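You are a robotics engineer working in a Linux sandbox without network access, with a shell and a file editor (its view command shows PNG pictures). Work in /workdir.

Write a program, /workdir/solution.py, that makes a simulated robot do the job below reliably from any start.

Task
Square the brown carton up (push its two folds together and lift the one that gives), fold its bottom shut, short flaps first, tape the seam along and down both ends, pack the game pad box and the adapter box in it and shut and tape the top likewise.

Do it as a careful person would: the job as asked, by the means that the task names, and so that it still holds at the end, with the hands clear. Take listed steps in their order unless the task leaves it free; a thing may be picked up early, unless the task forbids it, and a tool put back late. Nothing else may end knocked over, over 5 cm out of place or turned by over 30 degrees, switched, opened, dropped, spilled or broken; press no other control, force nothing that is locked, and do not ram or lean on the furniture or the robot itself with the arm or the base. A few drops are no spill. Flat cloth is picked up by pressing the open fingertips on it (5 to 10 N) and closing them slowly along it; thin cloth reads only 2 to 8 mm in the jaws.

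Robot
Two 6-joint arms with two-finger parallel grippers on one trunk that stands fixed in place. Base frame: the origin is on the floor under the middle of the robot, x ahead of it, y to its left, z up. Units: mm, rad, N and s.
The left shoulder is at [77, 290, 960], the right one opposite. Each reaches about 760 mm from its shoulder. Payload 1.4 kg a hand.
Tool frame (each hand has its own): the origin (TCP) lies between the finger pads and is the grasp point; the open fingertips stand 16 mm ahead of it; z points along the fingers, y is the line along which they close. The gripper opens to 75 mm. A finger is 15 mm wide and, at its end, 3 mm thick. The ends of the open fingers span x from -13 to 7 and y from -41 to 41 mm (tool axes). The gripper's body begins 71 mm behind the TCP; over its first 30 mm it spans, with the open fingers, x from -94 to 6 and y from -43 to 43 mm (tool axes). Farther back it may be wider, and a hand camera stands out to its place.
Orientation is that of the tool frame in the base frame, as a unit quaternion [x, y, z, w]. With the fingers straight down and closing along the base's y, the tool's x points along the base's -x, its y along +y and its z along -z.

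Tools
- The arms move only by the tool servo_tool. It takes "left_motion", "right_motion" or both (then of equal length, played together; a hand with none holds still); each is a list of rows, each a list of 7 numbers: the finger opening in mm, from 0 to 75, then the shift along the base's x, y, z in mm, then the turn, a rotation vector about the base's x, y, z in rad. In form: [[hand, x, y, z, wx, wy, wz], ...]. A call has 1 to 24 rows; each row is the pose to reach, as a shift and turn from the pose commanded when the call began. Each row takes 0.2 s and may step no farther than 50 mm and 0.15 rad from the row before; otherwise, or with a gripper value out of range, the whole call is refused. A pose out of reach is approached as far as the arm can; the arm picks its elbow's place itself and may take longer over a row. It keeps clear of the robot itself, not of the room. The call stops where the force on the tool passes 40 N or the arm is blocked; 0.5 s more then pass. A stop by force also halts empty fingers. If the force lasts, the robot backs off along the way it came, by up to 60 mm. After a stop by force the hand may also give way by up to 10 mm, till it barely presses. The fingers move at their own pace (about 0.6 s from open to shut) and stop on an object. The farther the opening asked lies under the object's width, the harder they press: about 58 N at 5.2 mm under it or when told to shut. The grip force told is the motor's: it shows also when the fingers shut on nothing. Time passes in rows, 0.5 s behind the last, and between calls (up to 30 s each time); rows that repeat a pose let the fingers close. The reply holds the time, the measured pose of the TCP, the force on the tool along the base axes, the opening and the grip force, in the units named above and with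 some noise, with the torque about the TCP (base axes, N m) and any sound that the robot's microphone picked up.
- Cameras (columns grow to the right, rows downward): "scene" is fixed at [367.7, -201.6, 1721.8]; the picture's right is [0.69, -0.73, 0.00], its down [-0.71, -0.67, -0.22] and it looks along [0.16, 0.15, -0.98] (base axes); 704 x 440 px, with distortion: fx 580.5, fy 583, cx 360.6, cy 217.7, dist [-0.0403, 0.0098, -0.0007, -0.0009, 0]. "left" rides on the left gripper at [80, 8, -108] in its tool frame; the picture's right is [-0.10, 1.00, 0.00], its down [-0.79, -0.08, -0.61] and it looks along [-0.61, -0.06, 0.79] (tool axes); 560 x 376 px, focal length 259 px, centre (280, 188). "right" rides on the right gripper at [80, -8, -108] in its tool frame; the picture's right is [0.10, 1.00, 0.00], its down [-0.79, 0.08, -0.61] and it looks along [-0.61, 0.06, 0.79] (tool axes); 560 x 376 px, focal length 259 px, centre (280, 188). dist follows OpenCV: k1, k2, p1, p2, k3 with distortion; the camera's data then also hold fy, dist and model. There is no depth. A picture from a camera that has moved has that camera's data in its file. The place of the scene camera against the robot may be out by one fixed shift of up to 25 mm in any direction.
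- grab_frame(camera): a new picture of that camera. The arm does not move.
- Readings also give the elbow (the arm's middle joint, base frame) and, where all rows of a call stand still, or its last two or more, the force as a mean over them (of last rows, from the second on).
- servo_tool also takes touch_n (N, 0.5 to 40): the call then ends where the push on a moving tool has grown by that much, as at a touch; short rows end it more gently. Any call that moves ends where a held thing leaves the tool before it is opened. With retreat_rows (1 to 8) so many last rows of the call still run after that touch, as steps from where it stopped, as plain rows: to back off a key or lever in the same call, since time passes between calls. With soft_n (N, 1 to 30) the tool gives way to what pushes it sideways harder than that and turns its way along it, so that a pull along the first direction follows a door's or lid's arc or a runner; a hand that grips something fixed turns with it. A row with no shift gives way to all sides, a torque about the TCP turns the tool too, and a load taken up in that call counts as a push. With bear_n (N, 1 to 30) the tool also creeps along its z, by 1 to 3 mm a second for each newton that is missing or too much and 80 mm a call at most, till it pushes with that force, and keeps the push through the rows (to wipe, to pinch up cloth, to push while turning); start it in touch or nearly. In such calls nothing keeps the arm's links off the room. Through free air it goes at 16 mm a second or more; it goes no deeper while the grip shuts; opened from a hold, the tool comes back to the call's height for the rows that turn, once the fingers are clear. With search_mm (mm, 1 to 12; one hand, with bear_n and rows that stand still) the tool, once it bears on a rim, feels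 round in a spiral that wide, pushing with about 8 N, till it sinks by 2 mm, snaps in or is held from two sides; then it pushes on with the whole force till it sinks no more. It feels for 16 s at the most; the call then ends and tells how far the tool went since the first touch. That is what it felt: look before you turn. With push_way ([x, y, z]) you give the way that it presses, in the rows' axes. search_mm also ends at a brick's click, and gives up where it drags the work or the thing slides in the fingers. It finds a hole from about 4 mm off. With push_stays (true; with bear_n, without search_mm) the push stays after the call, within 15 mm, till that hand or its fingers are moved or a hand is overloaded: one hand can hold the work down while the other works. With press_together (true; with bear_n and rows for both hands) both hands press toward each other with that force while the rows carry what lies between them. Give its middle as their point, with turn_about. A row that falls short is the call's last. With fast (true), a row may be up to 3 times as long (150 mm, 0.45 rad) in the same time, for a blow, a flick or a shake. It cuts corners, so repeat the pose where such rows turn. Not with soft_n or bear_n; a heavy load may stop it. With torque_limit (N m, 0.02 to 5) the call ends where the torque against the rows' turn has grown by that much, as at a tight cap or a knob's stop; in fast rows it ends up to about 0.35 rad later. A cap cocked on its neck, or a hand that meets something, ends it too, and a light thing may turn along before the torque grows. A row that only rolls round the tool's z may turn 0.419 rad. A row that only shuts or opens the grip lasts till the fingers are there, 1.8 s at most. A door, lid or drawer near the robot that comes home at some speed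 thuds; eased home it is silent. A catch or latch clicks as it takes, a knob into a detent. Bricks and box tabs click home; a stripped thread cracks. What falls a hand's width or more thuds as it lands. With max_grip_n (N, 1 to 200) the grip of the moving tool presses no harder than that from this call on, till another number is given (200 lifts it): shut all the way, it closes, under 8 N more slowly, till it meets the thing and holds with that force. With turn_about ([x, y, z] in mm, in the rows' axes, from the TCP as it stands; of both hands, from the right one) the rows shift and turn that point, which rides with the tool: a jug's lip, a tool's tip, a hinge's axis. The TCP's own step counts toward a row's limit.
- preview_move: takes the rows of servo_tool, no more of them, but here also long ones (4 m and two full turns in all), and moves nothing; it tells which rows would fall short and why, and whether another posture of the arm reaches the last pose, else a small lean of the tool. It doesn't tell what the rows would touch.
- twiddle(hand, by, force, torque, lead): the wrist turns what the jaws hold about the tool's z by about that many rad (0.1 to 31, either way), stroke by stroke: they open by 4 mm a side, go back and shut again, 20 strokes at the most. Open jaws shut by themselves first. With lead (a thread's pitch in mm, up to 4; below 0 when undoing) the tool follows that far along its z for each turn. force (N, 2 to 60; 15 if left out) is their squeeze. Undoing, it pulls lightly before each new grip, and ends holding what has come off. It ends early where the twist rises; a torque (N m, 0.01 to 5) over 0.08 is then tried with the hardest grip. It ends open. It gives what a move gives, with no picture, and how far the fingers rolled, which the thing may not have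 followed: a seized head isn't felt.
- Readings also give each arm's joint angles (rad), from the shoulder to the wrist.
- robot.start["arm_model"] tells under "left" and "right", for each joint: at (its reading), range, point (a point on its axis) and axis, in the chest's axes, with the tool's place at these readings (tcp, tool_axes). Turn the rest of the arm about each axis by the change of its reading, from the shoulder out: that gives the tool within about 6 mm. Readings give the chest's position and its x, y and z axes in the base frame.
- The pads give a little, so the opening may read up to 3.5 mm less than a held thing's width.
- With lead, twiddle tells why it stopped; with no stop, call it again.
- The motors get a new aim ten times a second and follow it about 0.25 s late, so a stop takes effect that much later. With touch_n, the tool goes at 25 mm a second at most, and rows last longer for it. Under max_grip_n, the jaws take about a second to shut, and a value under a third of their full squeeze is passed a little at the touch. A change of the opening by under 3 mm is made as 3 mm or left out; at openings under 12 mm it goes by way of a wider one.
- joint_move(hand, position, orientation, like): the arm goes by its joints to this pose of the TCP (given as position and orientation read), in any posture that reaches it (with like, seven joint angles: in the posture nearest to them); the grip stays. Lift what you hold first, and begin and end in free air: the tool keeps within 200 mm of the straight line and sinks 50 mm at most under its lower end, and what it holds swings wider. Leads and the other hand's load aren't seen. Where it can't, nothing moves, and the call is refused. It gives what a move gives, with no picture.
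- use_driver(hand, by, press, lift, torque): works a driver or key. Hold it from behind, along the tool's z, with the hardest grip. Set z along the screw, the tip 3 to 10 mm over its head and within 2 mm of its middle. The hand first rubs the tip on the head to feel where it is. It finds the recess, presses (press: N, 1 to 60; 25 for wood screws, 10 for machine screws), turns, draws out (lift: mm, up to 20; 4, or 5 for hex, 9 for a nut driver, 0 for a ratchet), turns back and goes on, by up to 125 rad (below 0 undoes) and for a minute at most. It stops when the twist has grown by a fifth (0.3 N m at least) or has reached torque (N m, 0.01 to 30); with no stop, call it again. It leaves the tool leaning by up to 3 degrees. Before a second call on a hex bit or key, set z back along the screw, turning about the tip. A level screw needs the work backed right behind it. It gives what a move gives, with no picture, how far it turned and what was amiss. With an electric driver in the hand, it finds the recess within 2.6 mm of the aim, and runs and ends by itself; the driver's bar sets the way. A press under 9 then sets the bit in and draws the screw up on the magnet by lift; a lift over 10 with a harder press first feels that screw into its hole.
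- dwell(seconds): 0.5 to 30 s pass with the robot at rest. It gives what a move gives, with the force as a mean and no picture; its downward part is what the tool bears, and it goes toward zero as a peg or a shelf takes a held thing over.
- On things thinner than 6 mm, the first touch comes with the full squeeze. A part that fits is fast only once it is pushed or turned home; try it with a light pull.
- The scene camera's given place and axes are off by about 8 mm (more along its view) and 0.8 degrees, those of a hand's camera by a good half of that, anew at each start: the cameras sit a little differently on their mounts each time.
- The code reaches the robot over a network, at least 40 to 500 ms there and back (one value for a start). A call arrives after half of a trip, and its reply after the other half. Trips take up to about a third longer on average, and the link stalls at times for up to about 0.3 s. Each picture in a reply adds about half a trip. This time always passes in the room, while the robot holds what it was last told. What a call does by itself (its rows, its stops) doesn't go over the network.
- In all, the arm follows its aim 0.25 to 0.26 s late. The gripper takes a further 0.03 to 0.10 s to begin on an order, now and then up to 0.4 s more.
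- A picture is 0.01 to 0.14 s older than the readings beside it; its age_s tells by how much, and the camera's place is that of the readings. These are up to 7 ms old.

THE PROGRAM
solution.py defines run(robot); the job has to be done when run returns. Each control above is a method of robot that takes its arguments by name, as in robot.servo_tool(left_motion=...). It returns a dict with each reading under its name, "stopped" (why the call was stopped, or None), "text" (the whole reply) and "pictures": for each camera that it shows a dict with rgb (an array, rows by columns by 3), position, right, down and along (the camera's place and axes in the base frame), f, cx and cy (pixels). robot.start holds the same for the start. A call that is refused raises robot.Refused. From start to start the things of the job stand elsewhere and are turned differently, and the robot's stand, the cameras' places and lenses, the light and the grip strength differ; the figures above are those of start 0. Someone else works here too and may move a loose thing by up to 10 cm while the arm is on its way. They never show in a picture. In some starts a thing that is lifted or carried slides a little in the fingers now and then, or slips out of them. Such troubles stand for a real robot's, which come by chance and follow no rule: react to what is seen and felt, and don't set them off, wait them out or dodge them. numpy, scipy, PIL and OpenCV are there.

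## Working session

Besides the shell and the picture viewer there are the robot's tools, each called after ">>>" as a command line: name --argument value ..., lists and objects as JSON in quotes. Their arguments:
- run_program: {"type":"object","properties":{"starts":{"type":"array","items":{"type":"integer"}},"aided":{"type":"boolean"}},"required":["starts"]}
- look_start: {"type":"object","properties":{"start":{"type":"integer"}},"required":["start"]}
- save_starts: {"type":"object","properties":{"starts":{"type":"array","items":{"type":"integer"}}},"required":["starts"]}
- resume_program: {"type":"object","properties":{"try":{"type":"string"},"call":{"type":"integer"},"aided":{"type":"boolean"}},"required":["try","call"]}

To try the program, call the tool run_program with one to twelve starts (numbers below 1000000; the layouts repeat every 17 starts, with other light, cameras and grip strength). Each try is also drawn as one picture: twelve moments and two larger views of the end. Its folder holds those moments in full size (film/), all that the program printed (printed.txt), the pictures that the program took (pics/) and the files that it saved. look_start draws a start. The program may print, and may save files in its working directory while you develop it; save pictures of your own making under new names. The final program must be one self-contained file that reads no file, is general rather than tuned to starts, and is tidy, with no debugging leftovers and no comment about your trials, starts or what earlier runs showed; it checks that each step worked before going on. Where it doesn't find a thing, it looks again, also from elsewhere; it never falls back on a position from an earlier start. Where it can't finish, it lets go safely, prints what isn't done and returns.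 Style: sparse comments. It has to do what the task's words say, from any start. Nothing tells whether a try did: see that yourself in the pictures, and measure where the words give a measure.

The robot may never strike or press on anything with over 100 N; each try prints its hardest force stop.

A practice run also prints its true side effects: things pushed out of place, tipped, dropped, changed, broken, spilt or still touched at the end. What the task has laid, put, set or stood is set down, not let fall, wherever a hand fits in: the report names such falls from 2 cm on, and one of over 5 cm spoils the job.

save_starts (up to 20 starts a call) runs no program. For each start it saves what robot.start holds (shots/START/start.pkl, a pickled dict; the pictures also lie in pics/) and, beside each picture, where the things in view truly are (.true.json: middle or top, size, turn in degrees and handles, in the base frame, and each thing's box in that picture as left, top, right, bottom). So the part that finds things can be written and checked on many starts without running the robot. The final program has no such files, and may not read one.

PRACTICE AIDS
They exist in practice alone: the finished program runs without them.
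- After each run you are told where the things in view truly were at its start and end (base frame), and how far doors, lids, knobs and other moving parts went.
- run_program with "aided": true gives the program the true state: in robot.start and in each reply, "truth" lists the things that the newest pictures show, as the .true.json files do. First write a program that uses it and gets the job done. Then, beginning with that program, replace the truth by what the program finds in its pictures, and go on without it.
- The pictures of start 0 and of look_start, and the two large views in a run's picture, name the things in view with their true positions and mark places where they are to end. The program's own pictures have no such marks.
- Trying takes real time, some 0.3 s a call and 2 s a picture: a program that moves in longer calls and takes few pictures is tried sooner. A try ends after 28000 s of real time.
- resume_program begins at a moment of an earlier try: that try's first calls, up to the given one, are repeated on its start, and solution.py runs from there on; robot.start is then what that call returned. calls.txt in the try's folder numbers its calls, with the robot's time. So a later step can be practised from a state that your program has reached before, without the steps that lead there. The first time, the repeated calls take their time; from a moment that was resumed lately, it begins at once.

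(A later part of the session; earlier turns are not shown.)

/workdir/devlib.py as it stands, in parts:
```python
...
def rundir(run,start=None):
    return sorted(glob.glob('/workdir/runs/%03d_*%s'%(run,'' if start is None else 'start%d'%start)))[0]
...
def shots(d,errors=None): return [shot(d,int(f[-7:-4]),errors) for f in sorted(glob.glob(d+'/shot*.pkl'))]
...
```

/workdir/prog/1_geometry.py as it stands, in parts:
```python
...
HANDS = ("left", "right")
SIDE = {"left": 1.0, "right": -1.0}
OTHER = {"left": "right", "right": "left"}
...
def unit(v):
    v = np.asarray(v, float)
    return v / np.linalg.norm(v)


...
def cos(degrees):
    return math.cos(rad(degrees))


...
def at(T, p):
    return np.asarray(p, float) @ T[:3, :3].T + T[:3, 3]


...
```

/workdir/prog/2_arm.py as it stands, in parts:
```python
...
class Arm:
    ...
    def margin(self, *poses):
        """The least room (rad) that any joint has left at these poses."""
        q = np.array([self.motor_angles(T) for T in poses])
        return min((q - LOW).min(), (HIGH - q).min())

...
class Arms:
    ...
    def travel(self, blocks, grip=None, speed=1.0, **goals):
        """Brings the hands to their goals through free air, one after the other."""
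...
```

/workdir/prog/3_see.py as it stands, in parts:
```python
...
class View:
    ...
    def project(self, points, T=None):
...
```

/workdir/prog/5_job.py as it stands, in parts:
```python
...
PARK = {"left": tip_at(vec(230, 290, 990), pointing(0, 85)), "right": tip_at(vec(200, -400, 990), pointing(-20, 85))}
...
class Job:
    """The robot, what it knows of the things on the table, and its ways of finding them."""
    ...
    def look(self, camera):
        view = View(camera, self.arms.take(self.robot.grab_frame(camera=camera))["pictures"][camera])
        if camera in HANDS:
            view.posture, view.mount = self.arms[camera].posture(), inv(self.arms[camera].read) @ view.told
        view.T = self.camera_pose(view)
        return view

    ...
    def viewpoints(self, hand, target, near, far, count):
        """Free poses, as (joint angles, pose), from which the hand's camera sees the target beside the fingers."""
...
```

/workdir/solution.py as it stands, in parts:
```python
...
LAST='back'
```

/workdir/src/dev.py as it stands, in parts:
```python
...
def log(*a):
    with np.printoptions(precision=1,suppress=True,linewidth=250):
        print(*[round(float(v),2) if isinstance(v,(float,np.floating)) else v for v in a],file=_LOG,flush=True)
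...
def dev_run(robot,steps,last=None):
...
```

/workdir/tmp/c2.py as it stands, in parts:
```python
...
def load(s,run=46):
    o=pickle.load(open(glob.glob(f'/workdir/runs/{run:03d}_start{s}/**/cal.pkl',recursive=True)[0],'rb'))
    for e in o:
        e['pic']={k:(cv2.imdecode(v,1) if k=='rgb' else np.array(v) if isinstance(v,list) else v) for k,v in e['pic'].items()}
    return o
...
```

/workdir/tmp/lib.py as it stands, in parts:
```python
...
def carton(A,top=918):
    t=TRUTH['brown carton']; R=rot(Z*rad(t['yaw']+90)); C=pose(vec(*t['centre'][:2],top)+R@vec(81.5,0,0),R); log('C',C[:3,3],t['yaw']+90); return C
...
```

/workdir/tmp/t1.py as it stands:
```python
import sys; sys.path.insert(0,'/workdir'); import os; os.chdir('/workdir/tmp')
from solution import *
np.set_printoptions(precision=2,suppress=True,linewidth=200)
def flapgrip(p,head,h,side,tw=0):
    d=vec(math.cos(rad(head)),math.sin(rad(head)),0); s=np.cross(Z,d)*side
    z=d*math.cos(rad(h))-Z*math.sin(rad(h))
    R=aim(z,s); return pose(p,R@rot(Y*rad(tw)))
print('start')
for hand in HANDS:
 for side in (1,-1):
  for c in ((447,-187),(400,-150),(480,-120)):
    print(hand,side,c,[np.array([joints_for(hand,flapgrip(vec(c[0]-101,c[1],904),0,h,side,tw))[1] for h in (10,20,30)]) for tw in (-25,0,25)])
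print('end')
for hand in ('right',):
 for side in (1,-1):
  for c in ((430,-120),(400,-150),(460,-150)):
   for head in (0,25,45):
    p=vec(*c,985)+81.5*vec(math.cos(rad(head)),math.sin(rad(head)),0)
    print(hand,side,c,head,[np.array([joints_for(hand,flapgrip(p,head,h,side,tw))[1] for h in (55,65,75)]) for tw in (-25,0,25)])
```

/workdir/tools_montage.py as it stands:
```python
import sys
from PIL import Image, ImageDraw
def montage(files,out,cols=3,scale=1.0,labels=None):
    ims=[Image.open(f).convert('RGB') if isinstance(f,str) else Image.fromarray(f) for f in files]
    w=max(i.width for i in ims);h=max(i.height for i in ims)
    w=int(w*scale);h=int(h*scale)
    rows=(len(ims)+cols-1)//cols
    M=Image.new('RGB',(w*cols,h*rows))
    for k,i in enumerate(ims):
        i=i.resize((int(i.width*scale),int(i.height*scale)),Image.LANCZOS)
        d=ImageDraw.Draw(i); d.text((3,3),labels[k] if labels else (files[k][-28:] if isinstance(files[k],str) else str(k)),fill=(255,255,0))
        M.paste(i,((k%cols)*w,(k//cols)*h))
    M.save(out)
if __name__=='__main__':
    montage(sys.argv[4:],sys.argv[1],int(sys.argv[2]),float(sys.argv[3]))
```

```bash
cd /workdir; cat prog/8_tape.py prog/9_pack.py src/dev.py src/t1.py mk L
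```

```text
# ---------------------------------------------------------------- taping

def gun_grip(pitch, side):
    """The tool's pose on the gun's handle; side 1 has the camera toward the handle's end, -1 toward the head."""
    return pose((-58, -18, 23), aim((cos(pitch), 0, -sin(pitch)), -side * vec(sin(pitch), 0, cos(pitch))))


TAPING_GRIP = gun_grip(70, -1)


def lift_gun(job, grip, height):
    """Takes the gun, which lies under the hand, by its handle."""
    arms, gun = job.arms, job.gun
    T = gun.T @ grip
    arms.go(right=shifted(T, 25 * Z), step=14)
    arms.settle(right=shifted(T, 25 * Z))
    arms.go(right=shifted(arms.right.aim, -25 * Z), step=8, rest=1)
    arms.fingers(right=0, options={"max_grip_n": 200})
    log('  gun width', arms.right.width)
    if not 18 < arms.right.width < 30:
        raise Failed("the tape gun's handle is not between the fingers")
    if job.gun_home is None:
        job.gun_home = gun.place
    gun.on_table, gun.grip = False, grip
    arms.right.carry(gun.WEIGHT, at(inv(grip), gun.MIDDLE), np.c_[at(inv(grip), gun.BALLS[:, :3]), gun.BALLS[:, 3]])
    arms.go(right=shifted(T, height * Z), step=12)


def lay_gun(job, place):
    """Sets the gun, which is over this place, down."""
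    arms, gun = job.arms, job.gun
    T = placed(*place) @ gun.grip
    arms.go(right=[shifted(T, 14 * Z), shifted(T, 2 * Z)], step=10, rest=1)
    arms.right.carry()
    arms.go(right=T, step=5, rest=1)
    arms.fingers(right=55)
    gun.on_table, gun.place = True, place
    arms.go(right=shifted(T, 75 * Z))


def move_gun(job, goal, within):
    """Moves the gun across the table, in as many goes as the wrist needs."""
    gun, plan = job.gun, []

    def reached(share):
        return gun.place + share * np.r_[(goal - gun.place)[:2], wrap(goal[2] - gun.place[2])]

    def way(share, pitch, side):
        return {"right": [shifted(placed(*reached(t * share)) @ gun_grip(pitch, side), z * Z)
                          for t, z in ((0, 75), (0, 0), (0.5, 20), (1, 0), (1, 75))]}

    def above():
        plan[:] = job.easiest(product((1, 0.7, 0.45), (90, 80, 70, 60), (1, -1)), way, gun,
                              cost=lambda share, pitch, side: 0.3 * (1 - share) + (90 - pitch) / 1000)
        return {"right": way(*plan)["right"][0]}

    for _ in range(5):
        job.find(gun, "right")
        if np.linalg.norm((reached(1) - gun.place) * (1, 1, 2.5)) < within:
            return
        job.approach(gun, above, {"right": 55}, ("scene", "right"))
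        place = reached(plan[0])
        lift_gun(job, gun_grip(*plan[1:]), 20)
        job.arms.go(right=shifted(placed(*place) @ gun.grip, 20 * Z), step=12, turn=0.07)
        lay_gun(job, place)
    raise Failed("the tape gun does not get to its place")


def gun_rest(job):
    """A free place where the gun can be taken with the camera toward its head, as taping needs."""
    blocks, balls = job.blocks(job.carton, job.gun)[1:], job.gun.BALLS

    def cost(x, y, yaw):
        T = placed(x, y, yaw)
        tight = max(20 - (distances(at(T, balls[:, :3]), blocks) - balls[:, 3]).min(), 0)
        return (np.linalg.norm((x - 435, y + 505, 2 * yaw - 110)) + 5 * tight
                + 3 * max(job.edge + 25 - at(T, (-153, 0, 0))[0], 0)) / 1000

    return vec(*job.easiest(product(range(390, 481, 15), (-535, -520, -505, -490), (50, 55, 60, 65)),
                            lambda *place: {"right": [shifted(placed(*place) @ TAPING_GRIP, z * Z) for z in (0, 130)]},
                            job.gun, cost=cost))


def ready_gun(job):
    move_gun(job, gun_rest(job), 22)


def take_gun(job):
    gun = job.gun

    def above():
        if job.right.margin(*(shifted(gun.T @ TAPING_GRIP, z * Z) for z in (0, 130))) < 0.02:
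            ready_gun(job)
        return {"right": shifted(gun.T @ TAPING_GRIP, 75 * Z)}

    job.approach(gun, above, {"right": 55}, ("scene", "right"))
    lift_gun(job, TAPING_GRIP, 130)


def put_gun_down(job):
    place = gun_rest(job)
    job.travel(right=shifted(placed(*place) @ job.gun.grip, 60 * Z))
    lay_gun(job, place)


def pinning(C, force=0.0, z=0.0, back=0.0, brace=0.0):
    """The left hand's shut fingers on the seam, out of the gun's way, or drawn back from there."""
    tip = at(C, (10, -45, 9 + z)) + back * Y
    return loaded("left", tip_at(tip, pointing(-92 + back / 10, 40)), (brace * C[:3, 1] - force * Z, TIP))


def rolling(C, grip, y, z, lean, push=(0, 0)):
    """The hand with the gun's roller at y along the seam and z over the top, pushing along these two."""
    u, v = -cos(lean) * Z - sin(lean) * C[:3, 1], sin(lean) * Z - cos(lean) * C[:3, 1]
    R = np.c_[u, v, np.cross(u, v)]
    T = pose(at(C, (0, y, z + 7)) - R @ Gun.ROLLER, R) @ grip
    return loaded("right", T, (C[:3, :3] @ vec(0, *push), at(inv(grip), Gun.ROLLER)))


def tape_seam(job):
    """Lays one strip up the right end, along the seam and down the left end, while the left hand holds the carton."""
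    arms, carton, gun = job.arms, job.carton, job.gun
    take_gun(job)

    def roller(*where):
        return rolling(carton.mouth, gun.grip, *where)

    def rep(tag):
        G = inv(carton.mouth) @ arms.right.now @ inv(gun.grip)
        log(tag, 'roller', at(G, gun.ROLLER) - 7 * Z, 'lean', math.degrees(math.atan2(-G[1, 0], -G[2, 0])), 'F',
            arms.right.exerted(at(inv(gun.grip), gun.ROLLER)) @ carton.mouth[:3, :3], 'L', at(inv(carton.mouth), arms.left.tip), arms.heard)
        arms.heard = []

    job.approach(carton, lambda: {"right": roller(-190, 60, 20)}, {})
    rep('ready'); job.look('right')
    C = carton.mouth
    arms.go(right=[roller(-150, 0, 15), roller(-140, -48, 15)])
    arms.go(right=roller(-125, -48, 15, (6.5, 0)), step=6, rest=3); rep('wall')
    arms.go(right=[roller(-125, -25, 15, (6.5, 1)), roller(-125, -10, 17, (5.5, 1))], step=5); rep('up')
    arms.go(right=[roller(-125, 2, 19, (3, 1)), roller(-122, 14, 21, (1, 1))], step=4, rest=1); rep('edge')
    arms.go(right=[roller(-108, 15, 23, (0.5, 0)), roller(-104, 12, 24, (0, -2))], step=4, rest=1); rep('over')
    arms.go(right=[roller(-102, 12, 24, (0, -8)), roller(-72, 12, 25, (0, -8))], step=5); rep('top'); job.look('scene')
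    arms.go(left=[straddling(C), straddling(C, 15, y=110), straddling(C, 50, x=70, y=120)])
    job.travel({"left": 0}, left=pinning(C, 0, 55, 170))
    arms.go(right=[roller(-20, 12, 36, (0, -8)), roller(95, 12, 38, (0, -8))], step=8); rep('t95')
    arms.go(left=[pinning(C, 0, 35, 70), pinning(C, 0, 15)])
    arms.go(left=pinning(C, 16), step=8, rest=2); rep('pin'); job.look('scene')
    arms.go(right=[roller(113, 12, 44, (0, -7)), roller(121.5, 8.5, 52, (0, -4)), roller(125, 0, 57, (-1, -2)),
                   roller(125, -10, 60, (-2, -1))], step=4); rep('edge')
    arms.go(right=roller(125, -12, 60, (-6, -1)), left=pinning(C, 16, brace=2), step=5); rep('on')
    arms.go(right=roller(125, -55, 60, (-6, -1)), step=5); rep('w55')
    for lean in (48, 40, 34, 26):
        arms.go(right=roller(125, -55, lean, (-4.5, -1)), turn=0.04)
        cut = "snap" in arms.heard; rep('cut%d' % lean)
        if cut:
            break
    arms.go(right=roller(160, -45, 30), left=pinning(C, 10), step=6); rep('away')
    arms.go(left=[pinning(C), pinning(C, 0, 35, 70), pinning(C, 0, 55, 170)])
    arms.go(right=[roller(160, 50, 25), roller(60, 80, 20), roller(-190, 80, 20)])
    put_gun_down(job)
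    job.travel(left=PARK["left"])
    job.find(carton, "left")


def face_seam(job):
    def ways(C):
        far = LongFlap(C, "left", -50, (30, 40))
        return {"left": [pinning(C, 0, 15), far.touch(0, 20, 30)],
                "right": [rolling(C, TAPING_GRIP, 125, -30, 60, (-6, -1)), rolling(C, TAPING_GRIP, -140, -48, 15)]}

    carry(job, work_place(job, 422, 60, 122, ways))


# ---------------------------------------------------------------- turning over and packing

DIAGONAL = math.degrees(math.atan2(83, 113))


def on_edge(hand, B, pitch, off=0.0, force=0.0):
    """Open fingertips on both sides of an upright edge of the carton, whose walls have their middle at B."""
    s = SIDE[hand]
    corner, out = vec(83 * s, 113 * s, -21), unit((s, s, 0))
    d = spin(Z, 16 * s) @ -out
    y = np.cross(d, Z) * -1
    y *= np.sign(y @ vec(s, -s, 0))
    T = B @ tip_at(corner - 34 * y * (1, -1, 0) + off * out, pointing(math.degrees(math.atan2(d[1], d[0])), pitch))
    return loaded(hand, T, (-force * B[:3, :3] @ unit(corner * (1, 1, 0)) + Z * force / 12, TIP))


def packing_place(job):
    return work_place(job, 380, -5 - DIAGONAL, 80)


def turn_over(job):
    """Holds the carton between two opposite edges and rolls it over about the line through them."""
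    arms, carton = job.arms, job.carton
    goal = packing_place(job)

    def holding(x, y, z, heading, roll, left, right, off=0.0, force=0.0):
        B = pose((x, y, z), spin(Z, heading) @ spin(Y, roll) @ spin(Z, DIAGONAL)) @ pose(21 * Z)
        return {"left": on_edge("left", B, left, off, force), "right": on_edge("right", B, right, off, force)}

    def move(steps, **options):
        poses = [holding(*step) for step in steps]
        arms.go(**{h: [pair[h] for pair in poses] for h in HANDS}, **options)

    def standing(up=0.0):
        return vec(*carton.place[:2], TABLE_Z + carton.height - 68 + up, carton.place[2] - DIAGONAL, 0, 35, 38)

    job.approach(carton, lambda: holding(*standing(60), 60), {h: 68 for h in HANDS})
    start = standing()
    move([(*start, 35), (*start, 6)], step=10, rest=1)
    move([(*start, 0, 1), (*start, 0, 6)], step=2, rest=2)
    stops = [start] + [vec(*goal[:2], *stop) for stop in (
        (900, 10, 0, 30, 32), (925, 10, 30, 22, 20), (932, 10, 60, 0, 0), (930, 5, 90, -20, -22), (915, 0, 120, -25, -25),
        (890, -4, 150, -30, -30), (835, -5, 180, -42, -42), (792, -5, 180, -48, -48))]
    stops[1][:2] = (start[:2] + goal[:2]) / 2
    for a, b in zip(stops, stops[1:]):
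        move([(*(a + t * (b - a)), 0, 6) for t in np.linspace(0, 1, 7)[1:]], step=10, turn=0.07, rest=1)
        log('  roll', b[4], *(np.r_[at(inv(holding(*b)[h]), arms[h].tip) - TIP, np.linalg.norm(arms[h].exerted())] for h in HANDS))
    end = stops[-1]
    move([(*end, 0, 1), (*end, 10), (*(end + vec(0, 0, 50, 0, 0, 0, 0)), 45)], step=5)
    carton.stance, carton.place, carton.shape = UPRIGHT, goal, vec(carton.shape[0], 0, 0, 0, 0)
    job.travel(**PARK)
    job.find(carton, *HANDS)


def pack(job, box, lane, shift):
    """Sets a box down in this lane of the carton, toward its left end; the fingers hold it `shift` off its middle."""
    arms, carton, plan = job.arms, job.carton, []
    height = box.size[2] - 4

    def grasp(way, lean):
        return box.T @ pose((way * shift, 0, height), aim(-Z, way * X) @ spin(Y, lean))

    def inside(x, y, z, lean):
        """The hand with the box's underside z over the carton's floor."""
        R = spin(Y, -lean) @ aim(-Z, -Y) @ spin(Y, plan[1])
        return carton.mouth @ pose((x, y, 7 - carton.height + height + z), R)

    def above():
        plan[:] = job.easiest(product((-1, 1), (0, -6, -12, -18)), lambda *p: {"left": [grasp(*p), shifted(grasp(*p), 70 * Z)]},
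                              *job.boxes, width=75, cost=lambda way, lean: -lean / 200)
        return {"left": shifted(grasp(*plan), 70 * Z)}

    carry(job, packing_place(job), 26)
    job.find(box, "left")
    job.approach(box, above, {"left": 75}, ("scene", "left"))
    T = grasp(*plan)
    arms.go(left=shifted(T, 22 * Z), step=12)
    arms.settle(left=shifted(T, 22 * Z))
    arms.go(left=shifted(arms.left.aim, -22 * Z), step=8, rest=1)
    arms.fingers(left=0, options={"max_grip_n": 15})
    if abs(arms.left.width - box.size[1]) > 5:
        raise Failed(f"the {box.name} is not between the fingers")
    box.on_table = False
    reach = box.size[0] / 2 - 28
    arms.left.carry(0, balls=np.array([(*at(inv(T) @ box.T, (x, 0, 24)), 36) for x in (-reach, 0, reach)]))
    arms.go(left=shifted(T, 70 * Z))
    lean = 8 if lane > 0 else 2
    job.approach(carton, lambda: {"left": inside(-30, 0, 205, 22)}, {})
    arms.go(step=10, rest=1, left=[inside(0, 0, 195, 20), inside(0, -8, 112, 10), inside(0.8 * lane, -10, 62, lean + 1),
                                   inside(lane, 4, 38, lean)])
    arms.go(left=inside(lane, 4, -3, lean), step=5, rest=2)
    log('  down', at(inv(inside(lane, 4, 0, lean)), arms.left.tip) - TIP, arms.left.width)
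    arms.fingers(left=68, options={"max_grip_n": 200})
    arms.left.carry()
    arms.go(step=12, left=[inside(lane, 4, 45, lean), inside(lane / 2, 0, 75, lean + 2), inside(0, 0, 112, 10), inside(0, 0, 178, 20)])
    job.travel(left=PARK["left"])
    job.find(carton, "left")


def pack_game_pad(job):
    pack(job, job.boxes[0], 42, 26)


def pack_adapter(job):
    pack(job, job.boxes[1], -28, 22)


def put_gun_back(job):
    move_gun(job, job.gun_home, 20)
    job.travel(**PARK)


# ---- development only
import os, json, pickle, glob, time, traceback, copy
_LOG=open('log.txt','a')
def log(*a):
    with np.printoptions(precision=1,suppress=True,linewidth=250):
        print(*[round(float(v),2) if isinstance(v,(float,np.floating)) else v for v in a],file=_LOG,flush=True)
TRUTH={}; SHOTS=[0]; CLOCK=[0]; CALLS=[0]; REC=[]
class Counted:
    def __init__(s,r): s.r=r; s.start=r.start; s.Refused=r.Refused
    def __getattr__(s,n):
        f=getattr(s.r,n)
        def g(**k):
            CALLS[0]+=1
            try: return f(**k)
            except s.Refused as e: log('   REFUSED',CALLS[0],str(e)[:200]); raise
        return g
def truth_line(truth):
    seen={t['name']:t for t in truth}
    sh=lambda n:n.replace('brown carton ','').replace(' flap','').replace('bottom','B').replace('top','T').replace(' ','').replace('front','f').replace('back','b').replace('left','l').replace('right','r').replace('wall','W')
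    s=' '.join(sh(n)+'=%g'%t['now'] for n,t in sorted(seen.items()) if 'now' in t and abs(t['now'])>1.5 and not (n.endswith('back wall') and any(k.endswith(('left wall','right wall')) for k in seen)))
    t=seen.get('brown carton')
    return s+(f" {[round(v) for v in t['centre']]} y{t['yaw']} t{t.get('tilt')}" if t else '')
_take=Arms.take
def _dev_take(self,reply):
    extra=[l.replace('approached as far as the arm can','')[:160] for l in reply.get('text','').split('\n') if l and not l.startswith(('stops so far','time','left_','right_','chest','left joints','right joints','stopped: None','truth','taken'))]
    if extra and reply is not self.robot.start: log('   TEXT',CALLS[0],reply.get('time'),extra)
    self.reply=reply; CLOCK[0]=reply.get('time',CLOCK[0])
    if reply.get('truth'): TRUTH.update({t['name']:dict(t,time=CLOCK[0]) for t in reply['truth']})
    return _take(self,reply)
Arms.take=_dev_take
_play=Arms.play
def _dev_play(self,tracks,*a,**k):
    for h,t in tracks.items():
        m=self[h].margin(*t)
        if m<-0.02: log('   REACH',CALLS[0]+1,h,m)
    try: return _play(self,tracks,*a,**k)
    finally: REC.append(dict(call=CALLS[0],time=CLOCK[0],**{h:dict(now=self[h].now,aim=self[h].aim,w=self[h].width,F=self[h].exerted()) for h in HANDS}))
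Arms.play=_dev_play
_look=Job.look
def _dev_look(self,camera):
    v=_look(self,camera); r=self.arms.reply; p=r['pictures'][camera]
    v.number=SHOTS[0]; SHOTS[0]+=1
    S=dict(cam=camera,time=CLOCK[0],call=CALLS[0],pic={k:(cv2.imencode('.jpg',x[:,:,::-1],[cv2.IMWRITE_JPEG_QUALITY,97,cv2.IMWRITE_JPEG_SAMPLING_FACTOR,cv2.IMWRITE_JPEG_SAMPLING_FACTOR_444])[1] if k=='rgb' else x) for k,x in p.items()},truth=r.get('truth'),T=v.T,posture=getattr(v,'posture',None),mount=getattr(v,'mount',None),now={h:self.arms[h].now for h in HANDS},w={h:self.arms[h].width for h in HANDS},state=freeze(self))
    pickle.dump(S,open('shot%03d.pkl'%v.number,'wb'))
    if self.edge and camera=='scene' and r.get('truth'): log('  #%d'%v.number,truth_line(r['truth']))
    return v
Job.look=_dev_look
def _parts(job): return dict(job=job,arms=job.arms,left=job.left,right=job.right,carton=job.carton,gun=job.gun,b0=job.boxes[0],b1=job.boxes[1])
def freeze(job):
    ok=lambda v:v is None or isinstance(v,(np.ndarray,int,float,str,bool,np.floating,np.integer,np.bool_,np.random.Generator,set)) or (isinstance(v,(list,tuple)) and all(map(ok,v)))
    return copy.deepcopy({n:{k:v for k,v in vars(o).items() if ok(v)} for n,o in _parts(job).items()})
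def thaw(job,state):
    for n,o in _parts(job).items(): vars(o).update(state[n])
def checkpoint(job,name):
    log('== %s call %d t %.0f'%(name,CALLS[0],CLOCK[0])); 
    pickle.dump(dict(name=name,calls=CALLS[0],time=CLOCK[0],state=freeze(job),truth=TRUTH),open('ckpt_%s.pkl'%name,'wb'))
def restore(job):
    """On a resumed try: the name of the step to go on with."""
    if job.robot.start['time']<1: return None
    best=None
    for f in sorted(glob.glob('/workdir/runs/*/ckpt_*.pkl')):
        c=pickle.load(open(f,'rb')); d=abs(c['time']-job.robot.start['time'])+sum(np.abs(c['state'][h]['read'][:3,3]-job.arms[h].read[:3,3]).sum() for h in HANDS if h+'_position' in job.robot.start)
        if best is None or d<=best[0]: best=d,c,f
    d,c,f=best; log('resumed',f[14:],d); thaw(job,c['state']); CALLS[0]=c['calls']; CLOCK[0]=c['time']; TRUTH.update(c['truth'])
    return c['name']
def dev_run(robot,steps,last=None):
    job=Job(Counted(robot)); first=restore(job); names=[n for n,_ in steps]
    try:
        for name,step in steps[names.index(first) if first else 0:]:
            job.arms.wait(0.5) if name!=first and name!=names[0] else None
            checkpoint(job,name); step(job)
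            if name==last: break
        job.arms.wait(0.5); checkpoint(job,names[names.index(name)+1] if name!=names[-1] else 'end')
    except Exception:
        log('FAILED call',CALLS[0],''.join(traceback.format_exc().splitlines(True)[-7:]))
        for c in ('scene','left','right'): job.look(c)
    finally: pickle.dump(REC,open('rec.pkl','wb'))
DEV_STEPS=[('survey',Job.survey),('lay',lay_straight),('square',square_up),('stand',stand_up),('short',fold_bottom_short_flaps),
 ('gun',ready_gun),('face',face_seam),('long',fold_long_flaps),('tape',tape_seam),('turn',turn_over),('pad',pack_game_pad),('adapter',pack_adapter),
 ('short2',fold_top_short_flaps),('face2',face_seam),('long2',fold_long_flaps),('tape2',tape_seam),('back',put_gun_back)]
def run(robot):
    dev_run(robot,DEV_STEPS,LAST)
#!/bin/bash
# mk LAST: dev build that stops after step LAST
cd /workdir; cat prog/*.py src/dev.py src/t1.py > solution.py; echo "LAST='$1'" >> solution.py; python3 -m py_compile solution.py
#!/bin/bash
# L RUN START FROMSTEP [extra exclude]
cd /workdir; W=${W:-165} ./lg $1 "$2" "calibrated|locate.*True|easiest|^    [~^ ]|fold (left|right)|width|^  File|^    [a-z_]+[ .(]|^$|TEXT.*heard${4:+|$4}" | sed -n "/== $3 /,\$p" | head -${N:-60}
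```

```bash
cd /workdir; N=120 ./L 58 35 face2; ls runs/058_start35 | head -30; ls runs/058_start35/film; cat runs/058_start35/printed.txt | tail -20
```

```text
== face2 call 348 t 729
  #29 bB=90 fB=90 fT=29.1 lT=88.3 lW=87.6 rB=89.7 rT=92 [483, -85, 792] y-99.0 t90
  #30 bB=90 fB=90 fT=29.1 lT=88.3 lW=87.6 rB=89.7 rT=92 rW=87.6 [483, -85, 792] y-99.0 t90
carry [397.3 -74.1  -9.4] [430. -75.  60.] [0.8, -1, 0]
  #31 bB=90 fB=90 fT=29.1 lT=88.3 lW=87.6 rB=89.7 rT=92 rW=87.6 [484, -16, 792] y-46.0 t90
  #32 bB=90 fB=90 fT=29.1 lT=88.3 lW=87.6 rB=89.7 rT=92 rW=87.6 [484, -16, 792] y-46.0 t90
carry [423.2 -74.   44.3] [430. -75.  60.] [1, 1, 0]
  #33 bB=90 fB=90 fT=29.1 lT=88.3 lW=87.6 rB=89.7 rT=92 rW=87.6 [474, -5, 792] y-31.0 t90
== long2 call 367 t 763
  #34 bB=90 fB=90 fT=29.1 lT=88.3 lW=87.6 rB=89.7 rT=92 rW=87.6 [474, -5, 792] y-31.0 t90
  #35 bB=90 fT=52.7 lT=88.8 lW=87.6 rB=89.7 rT=92 rW=87.6 [474, -5, 792] y-31.0 t90
  #36 bT=90.3 fT=52.6 lT=90 lW=87.6 rT=91.9 [475, -4, 792] y-32.0 t90
straddle [-6.3 79.7 15.7]
== tape2 call 400 t 830
  #37 bT=90.3 fT=90.3 lT=90 lW=87.6 rT=91.9 rW=87.6 [475, -4, 792] y-32.0 t90
  #39 bT=90.3 fT=90.3 lT=90 lW=87.6 rT=91.9 rW=87.6 [475, -4, 792] y-32.0 t90
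ready roller [   3.7 -191.4   62.5] lean 20.0 F [-0.4  0.   0.1] L [-6.  79.3 15.7] []
wall roller [  -0.8 -128.4  -47.8] lean 15.22 F [-0.6  7.5  0. ] L [-6.  79.5 15.8] ['rip']
up roller [   5.  -126.2   -8.8] lean 16.95 F [-1.4  6.1  1.7] L [-6.  79.5 15.8] ['rip']
edge roller [   7.4 -112.    16. ] lean 19.45 F [-0.5  0.2  0.7] L [-5.9 79.4 15.7] ['rip']
over roller [   0.4 -101.1    9.1] lean 23.15 F [-0.7  0.2 -1.4] L [-6.  79.3 15.7] []
top roller [ -2.9 -85.9  15.2] lean 26.35 F [-0.9  1.4 -7.6] L [-6.  79.2 15.7] ['rip']
  #41 bT=90.3 fT=90.3 lT=90 lW=87.6 rT=91.9 [475, -4, 792] y-32.0 t90
t95 roller [-7.8 80.9 14. ] lean 39.47 F [-1.2  1.4 -7.5] L [154.2  44.6  65. ] ['rip', 'rip', 'rip', 'rip', 'rip']
pin roller [-7.8 80.9 14. ] lean 39.47 F [-1.2  1.4 -7.5] L [ 10.1 -49.   16.9] []
  #42 bT=90.3 fT=90.3 lT=90 lW=87.6 rT=91.9 rW=87.6 [475, -4, 792] y-32.0 t90
edge roller [ -1.2 123.9 -14.4] lean 58.95 F [-0.9 -1.2  0.3] L [ 10.1 -49.   16.9] ['rip']
on roller [ -0.1 124.8 -16.2] lean 59.24 F [-1.4 -5.3  0.1] L [  4.2 -38.9  17.3] ['rip']
w55 roller [ -0.8 125.7 -57.4] lean 59.31 F [-0.4 -6.3 -0.6] L [  4.  -39.   17.4] ['rip', 'snap', 'rip']
cut48 roller [ -3.3 124.1 -59.9] lean 48.04 F [-1.1 -3.9  0.3] L [  4.  -38.8  17.3] []
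cut40 roller [ -4.5 123.3 -58.8] lean 40.76 F [-0.9 -4.1  0. ] L [  4.  -38.8  17.4] ['snap']
away roller [  2.5 158.6 -45.1] lean 29.97 F [-1.9  1.   1.9] L [  6.1 -46.1  13.6] []
  #43 fT=90.3 lT=90 lW=87.6 rW=87.6 [475, -4, 792] y-32.0 t90
== back call 446 t 946
  #44 fT=90.3 lT=90 lW=87.6 rW=87.6 [475, -4, 792] y-32.0 t90
  #45 fT=90.3 lT=90 lW=87.6 [475, -4, 792] y-32.0 t90
  #47 bB=90 bT=90.3 fT=90.3 lT=90 lW=87.6 rT=91.9 rW=87.6 [475, -4, 792] y-32.0 t90
== end call 465 t 976
calls.txt
ckpt_adapter.pkl
ckpt_back.pkl
ckpt_end.pkl
ckpt_face2.pkl
ckpt_long2.pkl
ckpt_pad.pkl
ckpt_short2.pkl
ckpt_tape.pkl
ckpt_tape2.pkl
ckpt_turn.pkl
film
film.png
log.txt
pics
printed.txt
rec.pkl
shot000.pkl
shot001.pkl
shot002.pkl
shot003.pkl
shot004.pkl
shot005.pkl
shot006.pkl
shot007.pkl
shot008.pkl
shot009.pkl
shot010.pkl
shot011.pkl
shot012.pkl
00_320s.png
01_397s.png
02_488s.png
03_567s.png
04_585s.png
05_608s.png
06_658s.png
07_729s.png
08_761s.png
09_836s.png
10_947s.png
11_976s.png
```

```bash
cd /workdir; cat devlib.py; cat dr; cat lg; cat ed; cat p; cat dry.py | head -5; ls w
```

```text
import sys,glob,pickle,os,numpy as np,cv2
sys.path.insert(0,'/workdir')
src=''.join(open(f).read() for f in sorted(glob.glob('/workdir/prog/*.py')))
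exec(compile(src,'prog','exec'),globals())
def log(*a):
    with np.printoptions(precision=1,suppress=True,linewidth=220):
        print(*[round(float(v),2) if isinstance(v,(float,np.floating)) else v for v in a])
from tools_montage import montage
def rundir(run,start=None):
    return sorted(glob.glob('/workdir/runs/%03d_*%s'%(run,'' if start is None else 'start%d'%start)))[0]
def shot(d,n,errors=None):
    s=pickle.load(open('%s/shot%03d.pkl'%(d,n),'rb')); p=dict(s['pic']); p['rgb']=cv2.imdecode(p['rgb'],1)[:,:,::-1].copy()
    v=View(s['cam'],p); v.rgb=p['rgb']; v.T=s['T']; v.posture=s['posture']; v.mount=s['mount']; v.s=s; v.truth={t['name']:t for t in s['truth'] or []}
    if errors is not None:
        if v.camera=='scene': v.T=nudged(v.told,errors['scene'])
        else: v.T=nudged(Arm(v.camera).true(v.posture,errors[v.camera])@v.mount,errors[v.camera][9:])
    return v
def shots(d,errors=None): return [shot(d,int(f[-7:-4]),errors) for f in sorted(glob.glob(d+'/shot*.pkl'))]
def draw(v,blocks,colour=(255,0,255),scale=1,im=None):
    im=cv2.resize(v.rgb,None,fx=scale,fy=scale,interpolation=cv2.INTER_CUBIC) if im is None else im
    for c in (v.project(blocks)+0.5)*scale-0.5:
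        for a,b in EDGES: cv2.line(im,tuple(np.round(c[a]*16).astype(int).clip(-1e6,1e6).astype(int).tolist()),tuple(np.round(c[b]*16).clip(-1e6,1e6).astype(int).tolist()),colour,1,cv2.LINE_AA,4)
    return im
PAL=np.array([(150,150,150),(40,110,90),(200,150,80),(40,60,220),(20,200,40),(255,230,0),(255,0,0),(0,0,0)],np.uint8)
#!/bin/bash
cd /workdir; python3 dry.py "$@" | sed -e 's/np.float64//g' -e 's/ | /|/g' -e 's/File "\/workdir\/solution.py", //g' | cut -c1-${W:-1500}
#!/bin/bash
# lg RUN [START] [grep -v pattern]: prints logs
for d in /workdir/runs/$(printf %03d $1)_*${2}; do echo "#### $(basename $d)"; grep -v -E "${3:-^$}" $d/log.txt | cut -c1-${W:-200}; done
#!/bin/bash
cd /workdir; (cat w/ed.py; cat) | python3 -
#!/bin/bash
# run stdin as python with devlib loaded
cd /workdir; (echo "from devlib import *"; cat) > w/_s.py; PYTHONPATH=/workdir:$PYTHONPATH python3 w/_s.py
"""Dry run on a perfect mock robot without pictures. usage: dry.py FIRST LAST [run:start | layout ...]"""
import sys,os,glob,pickle,traceback,numpy as np,io
from scipy.spatial.transform import Rotation as Ro
os.makedirs('/workdir/tmp/dry',exist_ok=True); os.chdir('/workdir/tmp/dry'); sys.path.insert(0,'/workdir')
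import solution as S
_s.py
ed.py
layouts.pkl
mklay.py
poses.py
recal.py
```

```bash
cd /workdir; ./p <<E
d=rundir(58,35)
vs=shots(d)
print([(i,v.camera,round(v.s['time'])) for i,v in enumerate(vs)])
ims=[]
for n in (43,47):
    v=vs[n]; c=v.project(np.array([[430,-75,840.]]))[0].astype(int)
    ims.append(cv2.resize(v.rgb[max(c[1]-130,0):c[1]+130,c[0]-130:c[0]+130],(650,650),interpolation=cv2.INTER_CUBIC))
cv2.imwrite('tmp/a.png',np.hstack(ims)[:,:,::-1])
E
```

```text
[(0, 'scene', 398), (1, 'right', 398), (2, 'scene', 417), (3, 'right', 417), (4, 'scene', 439), (5, 'scene', 460), (6, 'scene', 509), (7, 'scene', 520), (8, 'scene', 567), (9, 'scene', 568), (10, 'scene', 568), (11, 'scene', 572), (12, 'left', 572), (13, 'scene', 585), (14, 'scene', 603), (15, 'scene', 605), (16, 'scene', 605), (17, 'scene', 608), (18, 'left', 608), (19, 'scene', 620), (20, 'scene', 638), (21, 'scene', 639), (22, 'scene', 643), (23, 'scene', 654), (24, 'left', 658), (25, 'scene', 658), (26, 'scene', 670), (27, 'scene', 699), (28, 'scene', 727), (29, 'scene', 729), (30, 'scene', 732), (31, 'scene', 744), (32, 'scene', 751), (33, 'scene', 761), (34, 'scene', 770), (35, 'scene', 796), (36, 'scene', 818), (37, 'scene', 836), (38, 'right', 836), (39, 'scene', 853), (40, 'right', 853), (41, 'scene', 875), (42, 'scene', 896), (43, 'scene', 945), (44, 'scene', 946), (45, 'scene', 953), (46, 'right', 953), (47, 'scene', 971)]
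```

View /workdir/tmp/a.png

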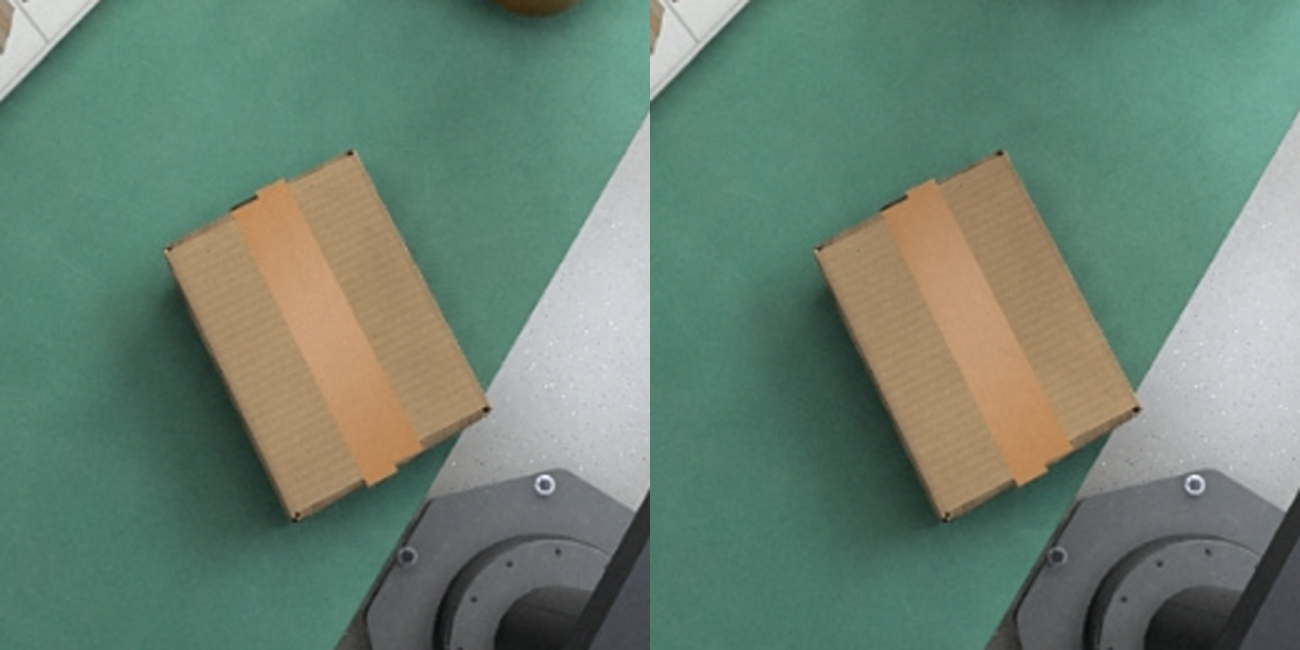

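```bash
cd /workdir; ./p <<E
d=rundir(58,35)
vs=shots(d)
ims=[vs[n].rgb for n in (3,40,24,46)]
cv2.imwrite('tmp/a.png',np.vstack([np.hstack(ims[:2]),np.hstack(ims[2:])])[:,:,::-1])
E
cat w/ed.py; cat dry.py | sed -n 5,200p
```

```text
def sub(p,*pairs):
    p='/workdir/prog/'+[f for f in __import__('os').listdir('/workdir/prog') if f.startswith(p)][0] if '/' not in p else p
    s=open(p).read()
    for a,b in zip(pairs[::2],pairs[1::2]):
        assert a in s,(p,a); s=s.replace(a,b)
    open(p,'w').write(s)
def between(p,a,b,new):
    p='/workdir/prog/'+[f for f in __import__('os').listdir('/workdir/prog') if f.startswith(p)][0] if '/' not in p else p
    s=open(p).read(); i=s.index(a); j=s.index(b,i) if b else len(s); open(p,'w').write(s[:i]+new+s[j:])
import solution as S
class Mock:
    class Refused(Exception): pass
    def __init__(s):
        s.T=dict(S.PARK); s.w={h:75 for h in S.HANDS}; s.t=0; s.n=0; s.start=s.reply(); s.job=None; s.held={}; s.worst={}
    def reply(s):
        r=dict(time=round(s.t,1),stopped=None,text='')
        for h in S.HANDS: r.update({h+'_position':s.T[h][:3,3],h+'_orientation':Ro.from_matrix(s.T[h][:3,:3]).as_quat(),h+'_grip_width':s.w[h]})
        return r
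    def servo_tool(s,**k):
        s.n+=1; tr={h:[s.T[h]]*24 for h in S.HANDS}; n=0
        for h in S.HANDS:
            rows=k.get(h+'_motion')
            if rows is None: continue
            Ts=[S.pose(s.T[h][:3,3]+r[1:4],S.rot(r[4:])@s.T[h][:3,:3]) for r in rows]; n=len(Ts); tr[h]=Ts
            s.T[h]=Ts[-1]; s.w[h]=rows[-1][0]
            if s.w[h]==0:
                f=[x.name for x in traceback.extract_stack()]
                s.w[h]=3 if 'pinch' in f else 24 if 'lift_gun' in f else 55.5 if 'pack' in f else s.held.get(h,0)
            s.held[h]=s.w[h] if rows[-1][0]==0 else 0
        j=s.job; Bs={h:j.arms[h].balls(np.array([S.joints_for(h,T) for T in tr[h][:n]]),s.w[h]) for h in S.HANDS}
        nb={h:len(Bs[h][1])-len(j.arms[h].load) for h in S.HANDS}
        apart=(np.linalg.norm(Bs['left'][0][:,:nb['left'],None]-Bs['right'][0][:,None,:nb['right']],axis=-1)-Bs['left'][1][:nb['left'],None]-Bs['right'][1][:nb['right']]).min()
        if apart<35: S.log('   !! arms',S.CALLS[0],apart)
        for h in S.HANDS:
            if h+'_motion' not in k: continue
            m,r=Bs[h]; body=(S.distances(m[:,12:nb[h]],S.BODY)-r[12:nb[h]]).min()
            if body<10: S.log('   !! body',S.CALLS[0],h,body)
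            for name,b in [('room',j.room[1:])]+[(t.name,t.blocks()) for t in (j.gun,*j.boxes) if t.on_table and not any(x.name in ('lift_gun','lay_gun') or (x.name=='pack' and t in j.boxes) for x in traceback.extract_stack())]:
                c=(S.distances(m,b)-r).min()
                if c<3: S.log('   !!',name,S.CALLS[0],h,c)
        s.t+=0.5+0.2*n; return s.reply()
    def dwell(s,seconds): s.t+=seconds; return s.reply()
S.Job.look=lambda s,c:None
S.Arm.torque=lambda s:np.zeros(6)
S.Thing.locate=lambda s,*a,**k:True
S.DRY=True
_loaded=S.loaded; LOW={}
def loaded(h,T,*a,**k):
    m=JOB[0].arms[h].margin(_loaded(h,T,*a,**k))
    if m<-0.03 and not any(x.name=='easiest' for x in traceback.extract_stack()): S.log('   !! ff',S.CALLS[0],h,m)
    return T
S.loaded=loaded; JOB=[None]
first,last=sys.argv[1:3]; names=[n for n,_ in S.DEV_STEPS]
LAY=pickle.load(open('/workdir/w/layouts.pkl','rb'))
for spec in sys.argv[3:] or sorted(LAY):
    S._LOG=io.StringIO(); S.CALLS[0]=0; m=Mock(); job=S.Job(S.Counted(m)); m.job=JOB[0]=job
    if ':' in str(spec):
        r,st=spec.split(':'); c=pickle.load(open(glob.glob('/workdir/runs/%03d_*%s/ckpt_%s.pkl'%(int(r),st,first))[0],'rb')); S.thaw(job,c['state'])
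    else: S.thaw(job,LAY[int(spec)])
    for h in S.HANDS: m.T[h]=job.arms[h].read=job.arms[h].sent; m.w[h]=job.arms[h].width
    try:
        for name,step in S.DEV_STEPS[names.index(first):names.index(last)+1]: S.log('==',name); step(job)
    except Exception: S.log('FAILED',S.CALLS[0],''.join(traceback.format_exc().splitlines(True)[-int(os.environ.get('TB',9)):]))
    L=S._LOG.getvalue().splitlines()
    if not os.environ.get('V'): L=[l for l in L if any(k in l for k in ('!!','REACH','FAILED','File','Error','Failed','==',*os.environ.get('K','@@').split(',')))]; L=[l for l,n in zip(L,L[1:]+['==']) if not(l.startswith('==') and n.startswith('=='))]
    print('#',spec,'t=%.0f calls=%d'%(m.t,m.n),' | '.join(l.strip()[:170] for l in L))
```

View /workdir/tmp/a.png

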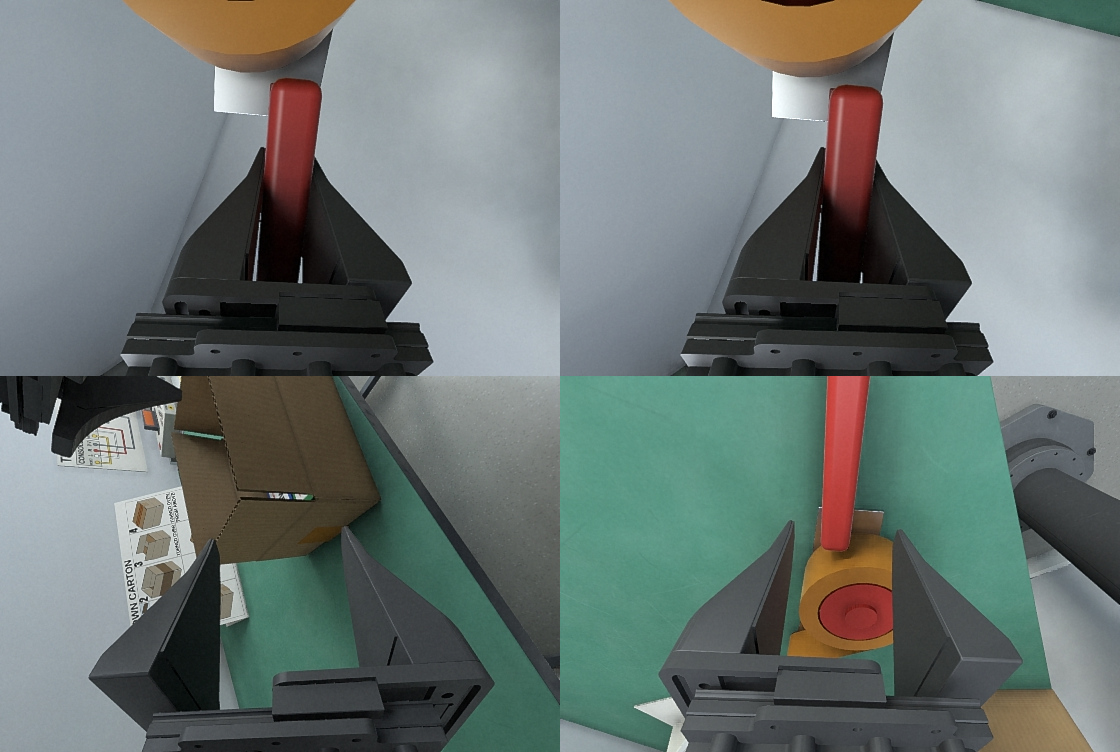

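```bash
cd /workdir; ./ed <<'E'
sub('5','def viewpoints(self, hand, target, near, far, count):','def viewpoints(self, hand, target, near, far, count, facing=Z, within=60):',
 'if sight[2] < -0.5 and arm.margin(T) > 0.15:','if sight @ facing < -cos(within) and arm.margin(T) > 0.15:')
E
cat > src/t1.py <<'E'
def dev_inspect(job):
    C=job.carton.mouth
    for h in HANDS:
        out=C[:3,1]*SIDE[h]
        for hh in (h,OTHER[h]):
            t=time.time()
            vp=job.viewpoints(hh,at(C,(0,113*SIDE[h],-45)),170,280,2,unit(out+0.6*Z),35)
            log('viewpoints',h,hh,len(vp),time.time()-t)
            for _,T in vp:
                job.travel(**{hh:T}); job.look(hh)
            job.travel(**{hh:PARK[hh]})
            if vp: break
DEV_STEPS=[('survey',Job.survey),('lay',lay_straight),('square',square_up),('stand',stand_up),('short',fold_bottom_short_flaps),
 ('gun',ready_gun),('face',face_seam),('long',fold_long_flaps),('tape',tape_seam),('turn',turn_over),('pad',pack_game_pad),('adapter',pack_adapter),
 ('short2',fold_top_short_flaps),('face2',face_seam),('long2',fold_long_flaps),('tape2',tape_seam),('back',put_gun_back),('end',dev_inspect)]
def run(robot):
    dev_run(robot,DEV_STEPS,LAST)
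E
./mk end; ./p <<E
import time
c=pickle.load(open(rundir(58)+'/ckpt_end.pkl','rb'))
class R: start={'left_position':[0,0,0],'left_orientation':[0,0,0,1],'left_grip_width':0,'right_position':[0,0,0],'right_orientation':[0,0,0,1],'right_grip_width':0}
job=Job(R)
for n,o in dict(job=job,arms=job.arms,left=job.left,right=job.right,carton=job.carton,gun=job.gun,b0=job.boxes[0],b1=job.boxes[1]).items(): vars(o).update(c['state'][n])
C=job.carton.mouth
for h in HANDS:
  for hh in HANDS:
    out=C[:3,1]*SIDE[h]; t=time.time()
    vp=job.viewpoints(hh,at(C,(0,113*SIDE[h],-45)),170,280,200,unit(out+0.6*Z),35)
    log(h,hh,len(vp),time.time()-t,[np.degrees(q).round() for q,_ in vp[:2]])
E
```

```text
left left 200 0.66 [array([ 67.,  18., 108.,  35., 112., -19.]), array([ 41.,   7., 111.,  40.,  92.,  21.])]
left right 200 1.24 [array([ 54.,  26.,  91.,  50., 102.,  35.]), array([ 60.,  40.,  68.,  70., 110.,  47.])]
right left 0 0.92 []
right right 1 0.91 [array([ 16.,  49.,  47.,  75.,  74., -99.])]
```

```bash
cd /workdir; ./ed <<'E'
sub('5','def viewpoints(self, hand, target, near, far, count, facing=Z, within=60):','def viewpoints(self, hand, target, near, far, count, facing=Z, within=60, aside=0.25):',
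 'chance.uniform(-0.25, 0.25)','chance.uniform(-aside, aside)')
E
./p <<E
import time
c=pickle.load(open(rundir(58)+'/ckpt_end.pkl','rb'))
class R: start={'left_position':[0,0,0],'left_orientation':[0,0,0,1],'left_grip_width':0,'right_position':[0,0,0],'right_orientation':[0,0,0,1],'right_grip_width':0}
job=Job(R)
for n,o in dict(job=job,arms=job.arms,left=job.left,right=job.right,carton=job.carton,gun=job.gun,b0=job.boxes[0],b1=job.boxes[1]).items(): vars(o).update(c['state'][n])
C=job.carton.mouth
for within,aside in ((35,.7),(45,.25),(45,.7),(50,.7)):
    h=hh='right'
    out=C[:3,1]*SIDE[h]; t=time.time()
    vp=job.viewpoints(hh,at(C,(0,113*SIDE[h],-45)),170,280,200,unit(out+0.6*Z),within,aside)
    log(within,aside,len(vp),time.time()-t,[np.degrees(q).round() for q,_ in vp[:3]])
E
sed -i 's/unit(out+0.6\*Z),35)/unit(out+0.6*Z),40,0.7)/; s/170,280,2,/170,280,60,/; s/for _,T in vp:/for _,T in sorted(vp,key=lambda v:-unit(at(v[1],CAMERA[hh])-at(C,(0,113*SIDE[h],-45)))@unit(out+0.6*Z))[:2]:/' src/t1.py; ./mk end
```

```text
35 0.7 9 1.0 [array([ -1.,  61.,  40.,  64.,  74., 109.]), array([ 14.,  41.,  71.,  46.,  64., -94.]), array([ 15.,  54.,  51.,  50.,  72., -68.])]
45 0.25 20 1.26 [array([  3.,  56.,  43.,  76.,  51., -87.]), array([  15.,   37.,   70.,   72.,   74., -103.]), array([ 10.,  40.,  72.,  57.,  60., -95.])]
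45 0.7 40 1.32 [array([  3.,  27., 117., -22.,  43., -71.]), array([  16.,   41.,   58.,   61.,   71., -104.]), array([  -4.,   50.,   61.,   53.,   30., -106.])]
50 0.7 65 1.53 [array([ 17.,  48.,  55.,  76.,  74., -98.]), array([ 16.,  34.,  78.,  56.,  73., -99.]), array([ -3.,  39.,  89.,  25.,  34., -79.])]
```

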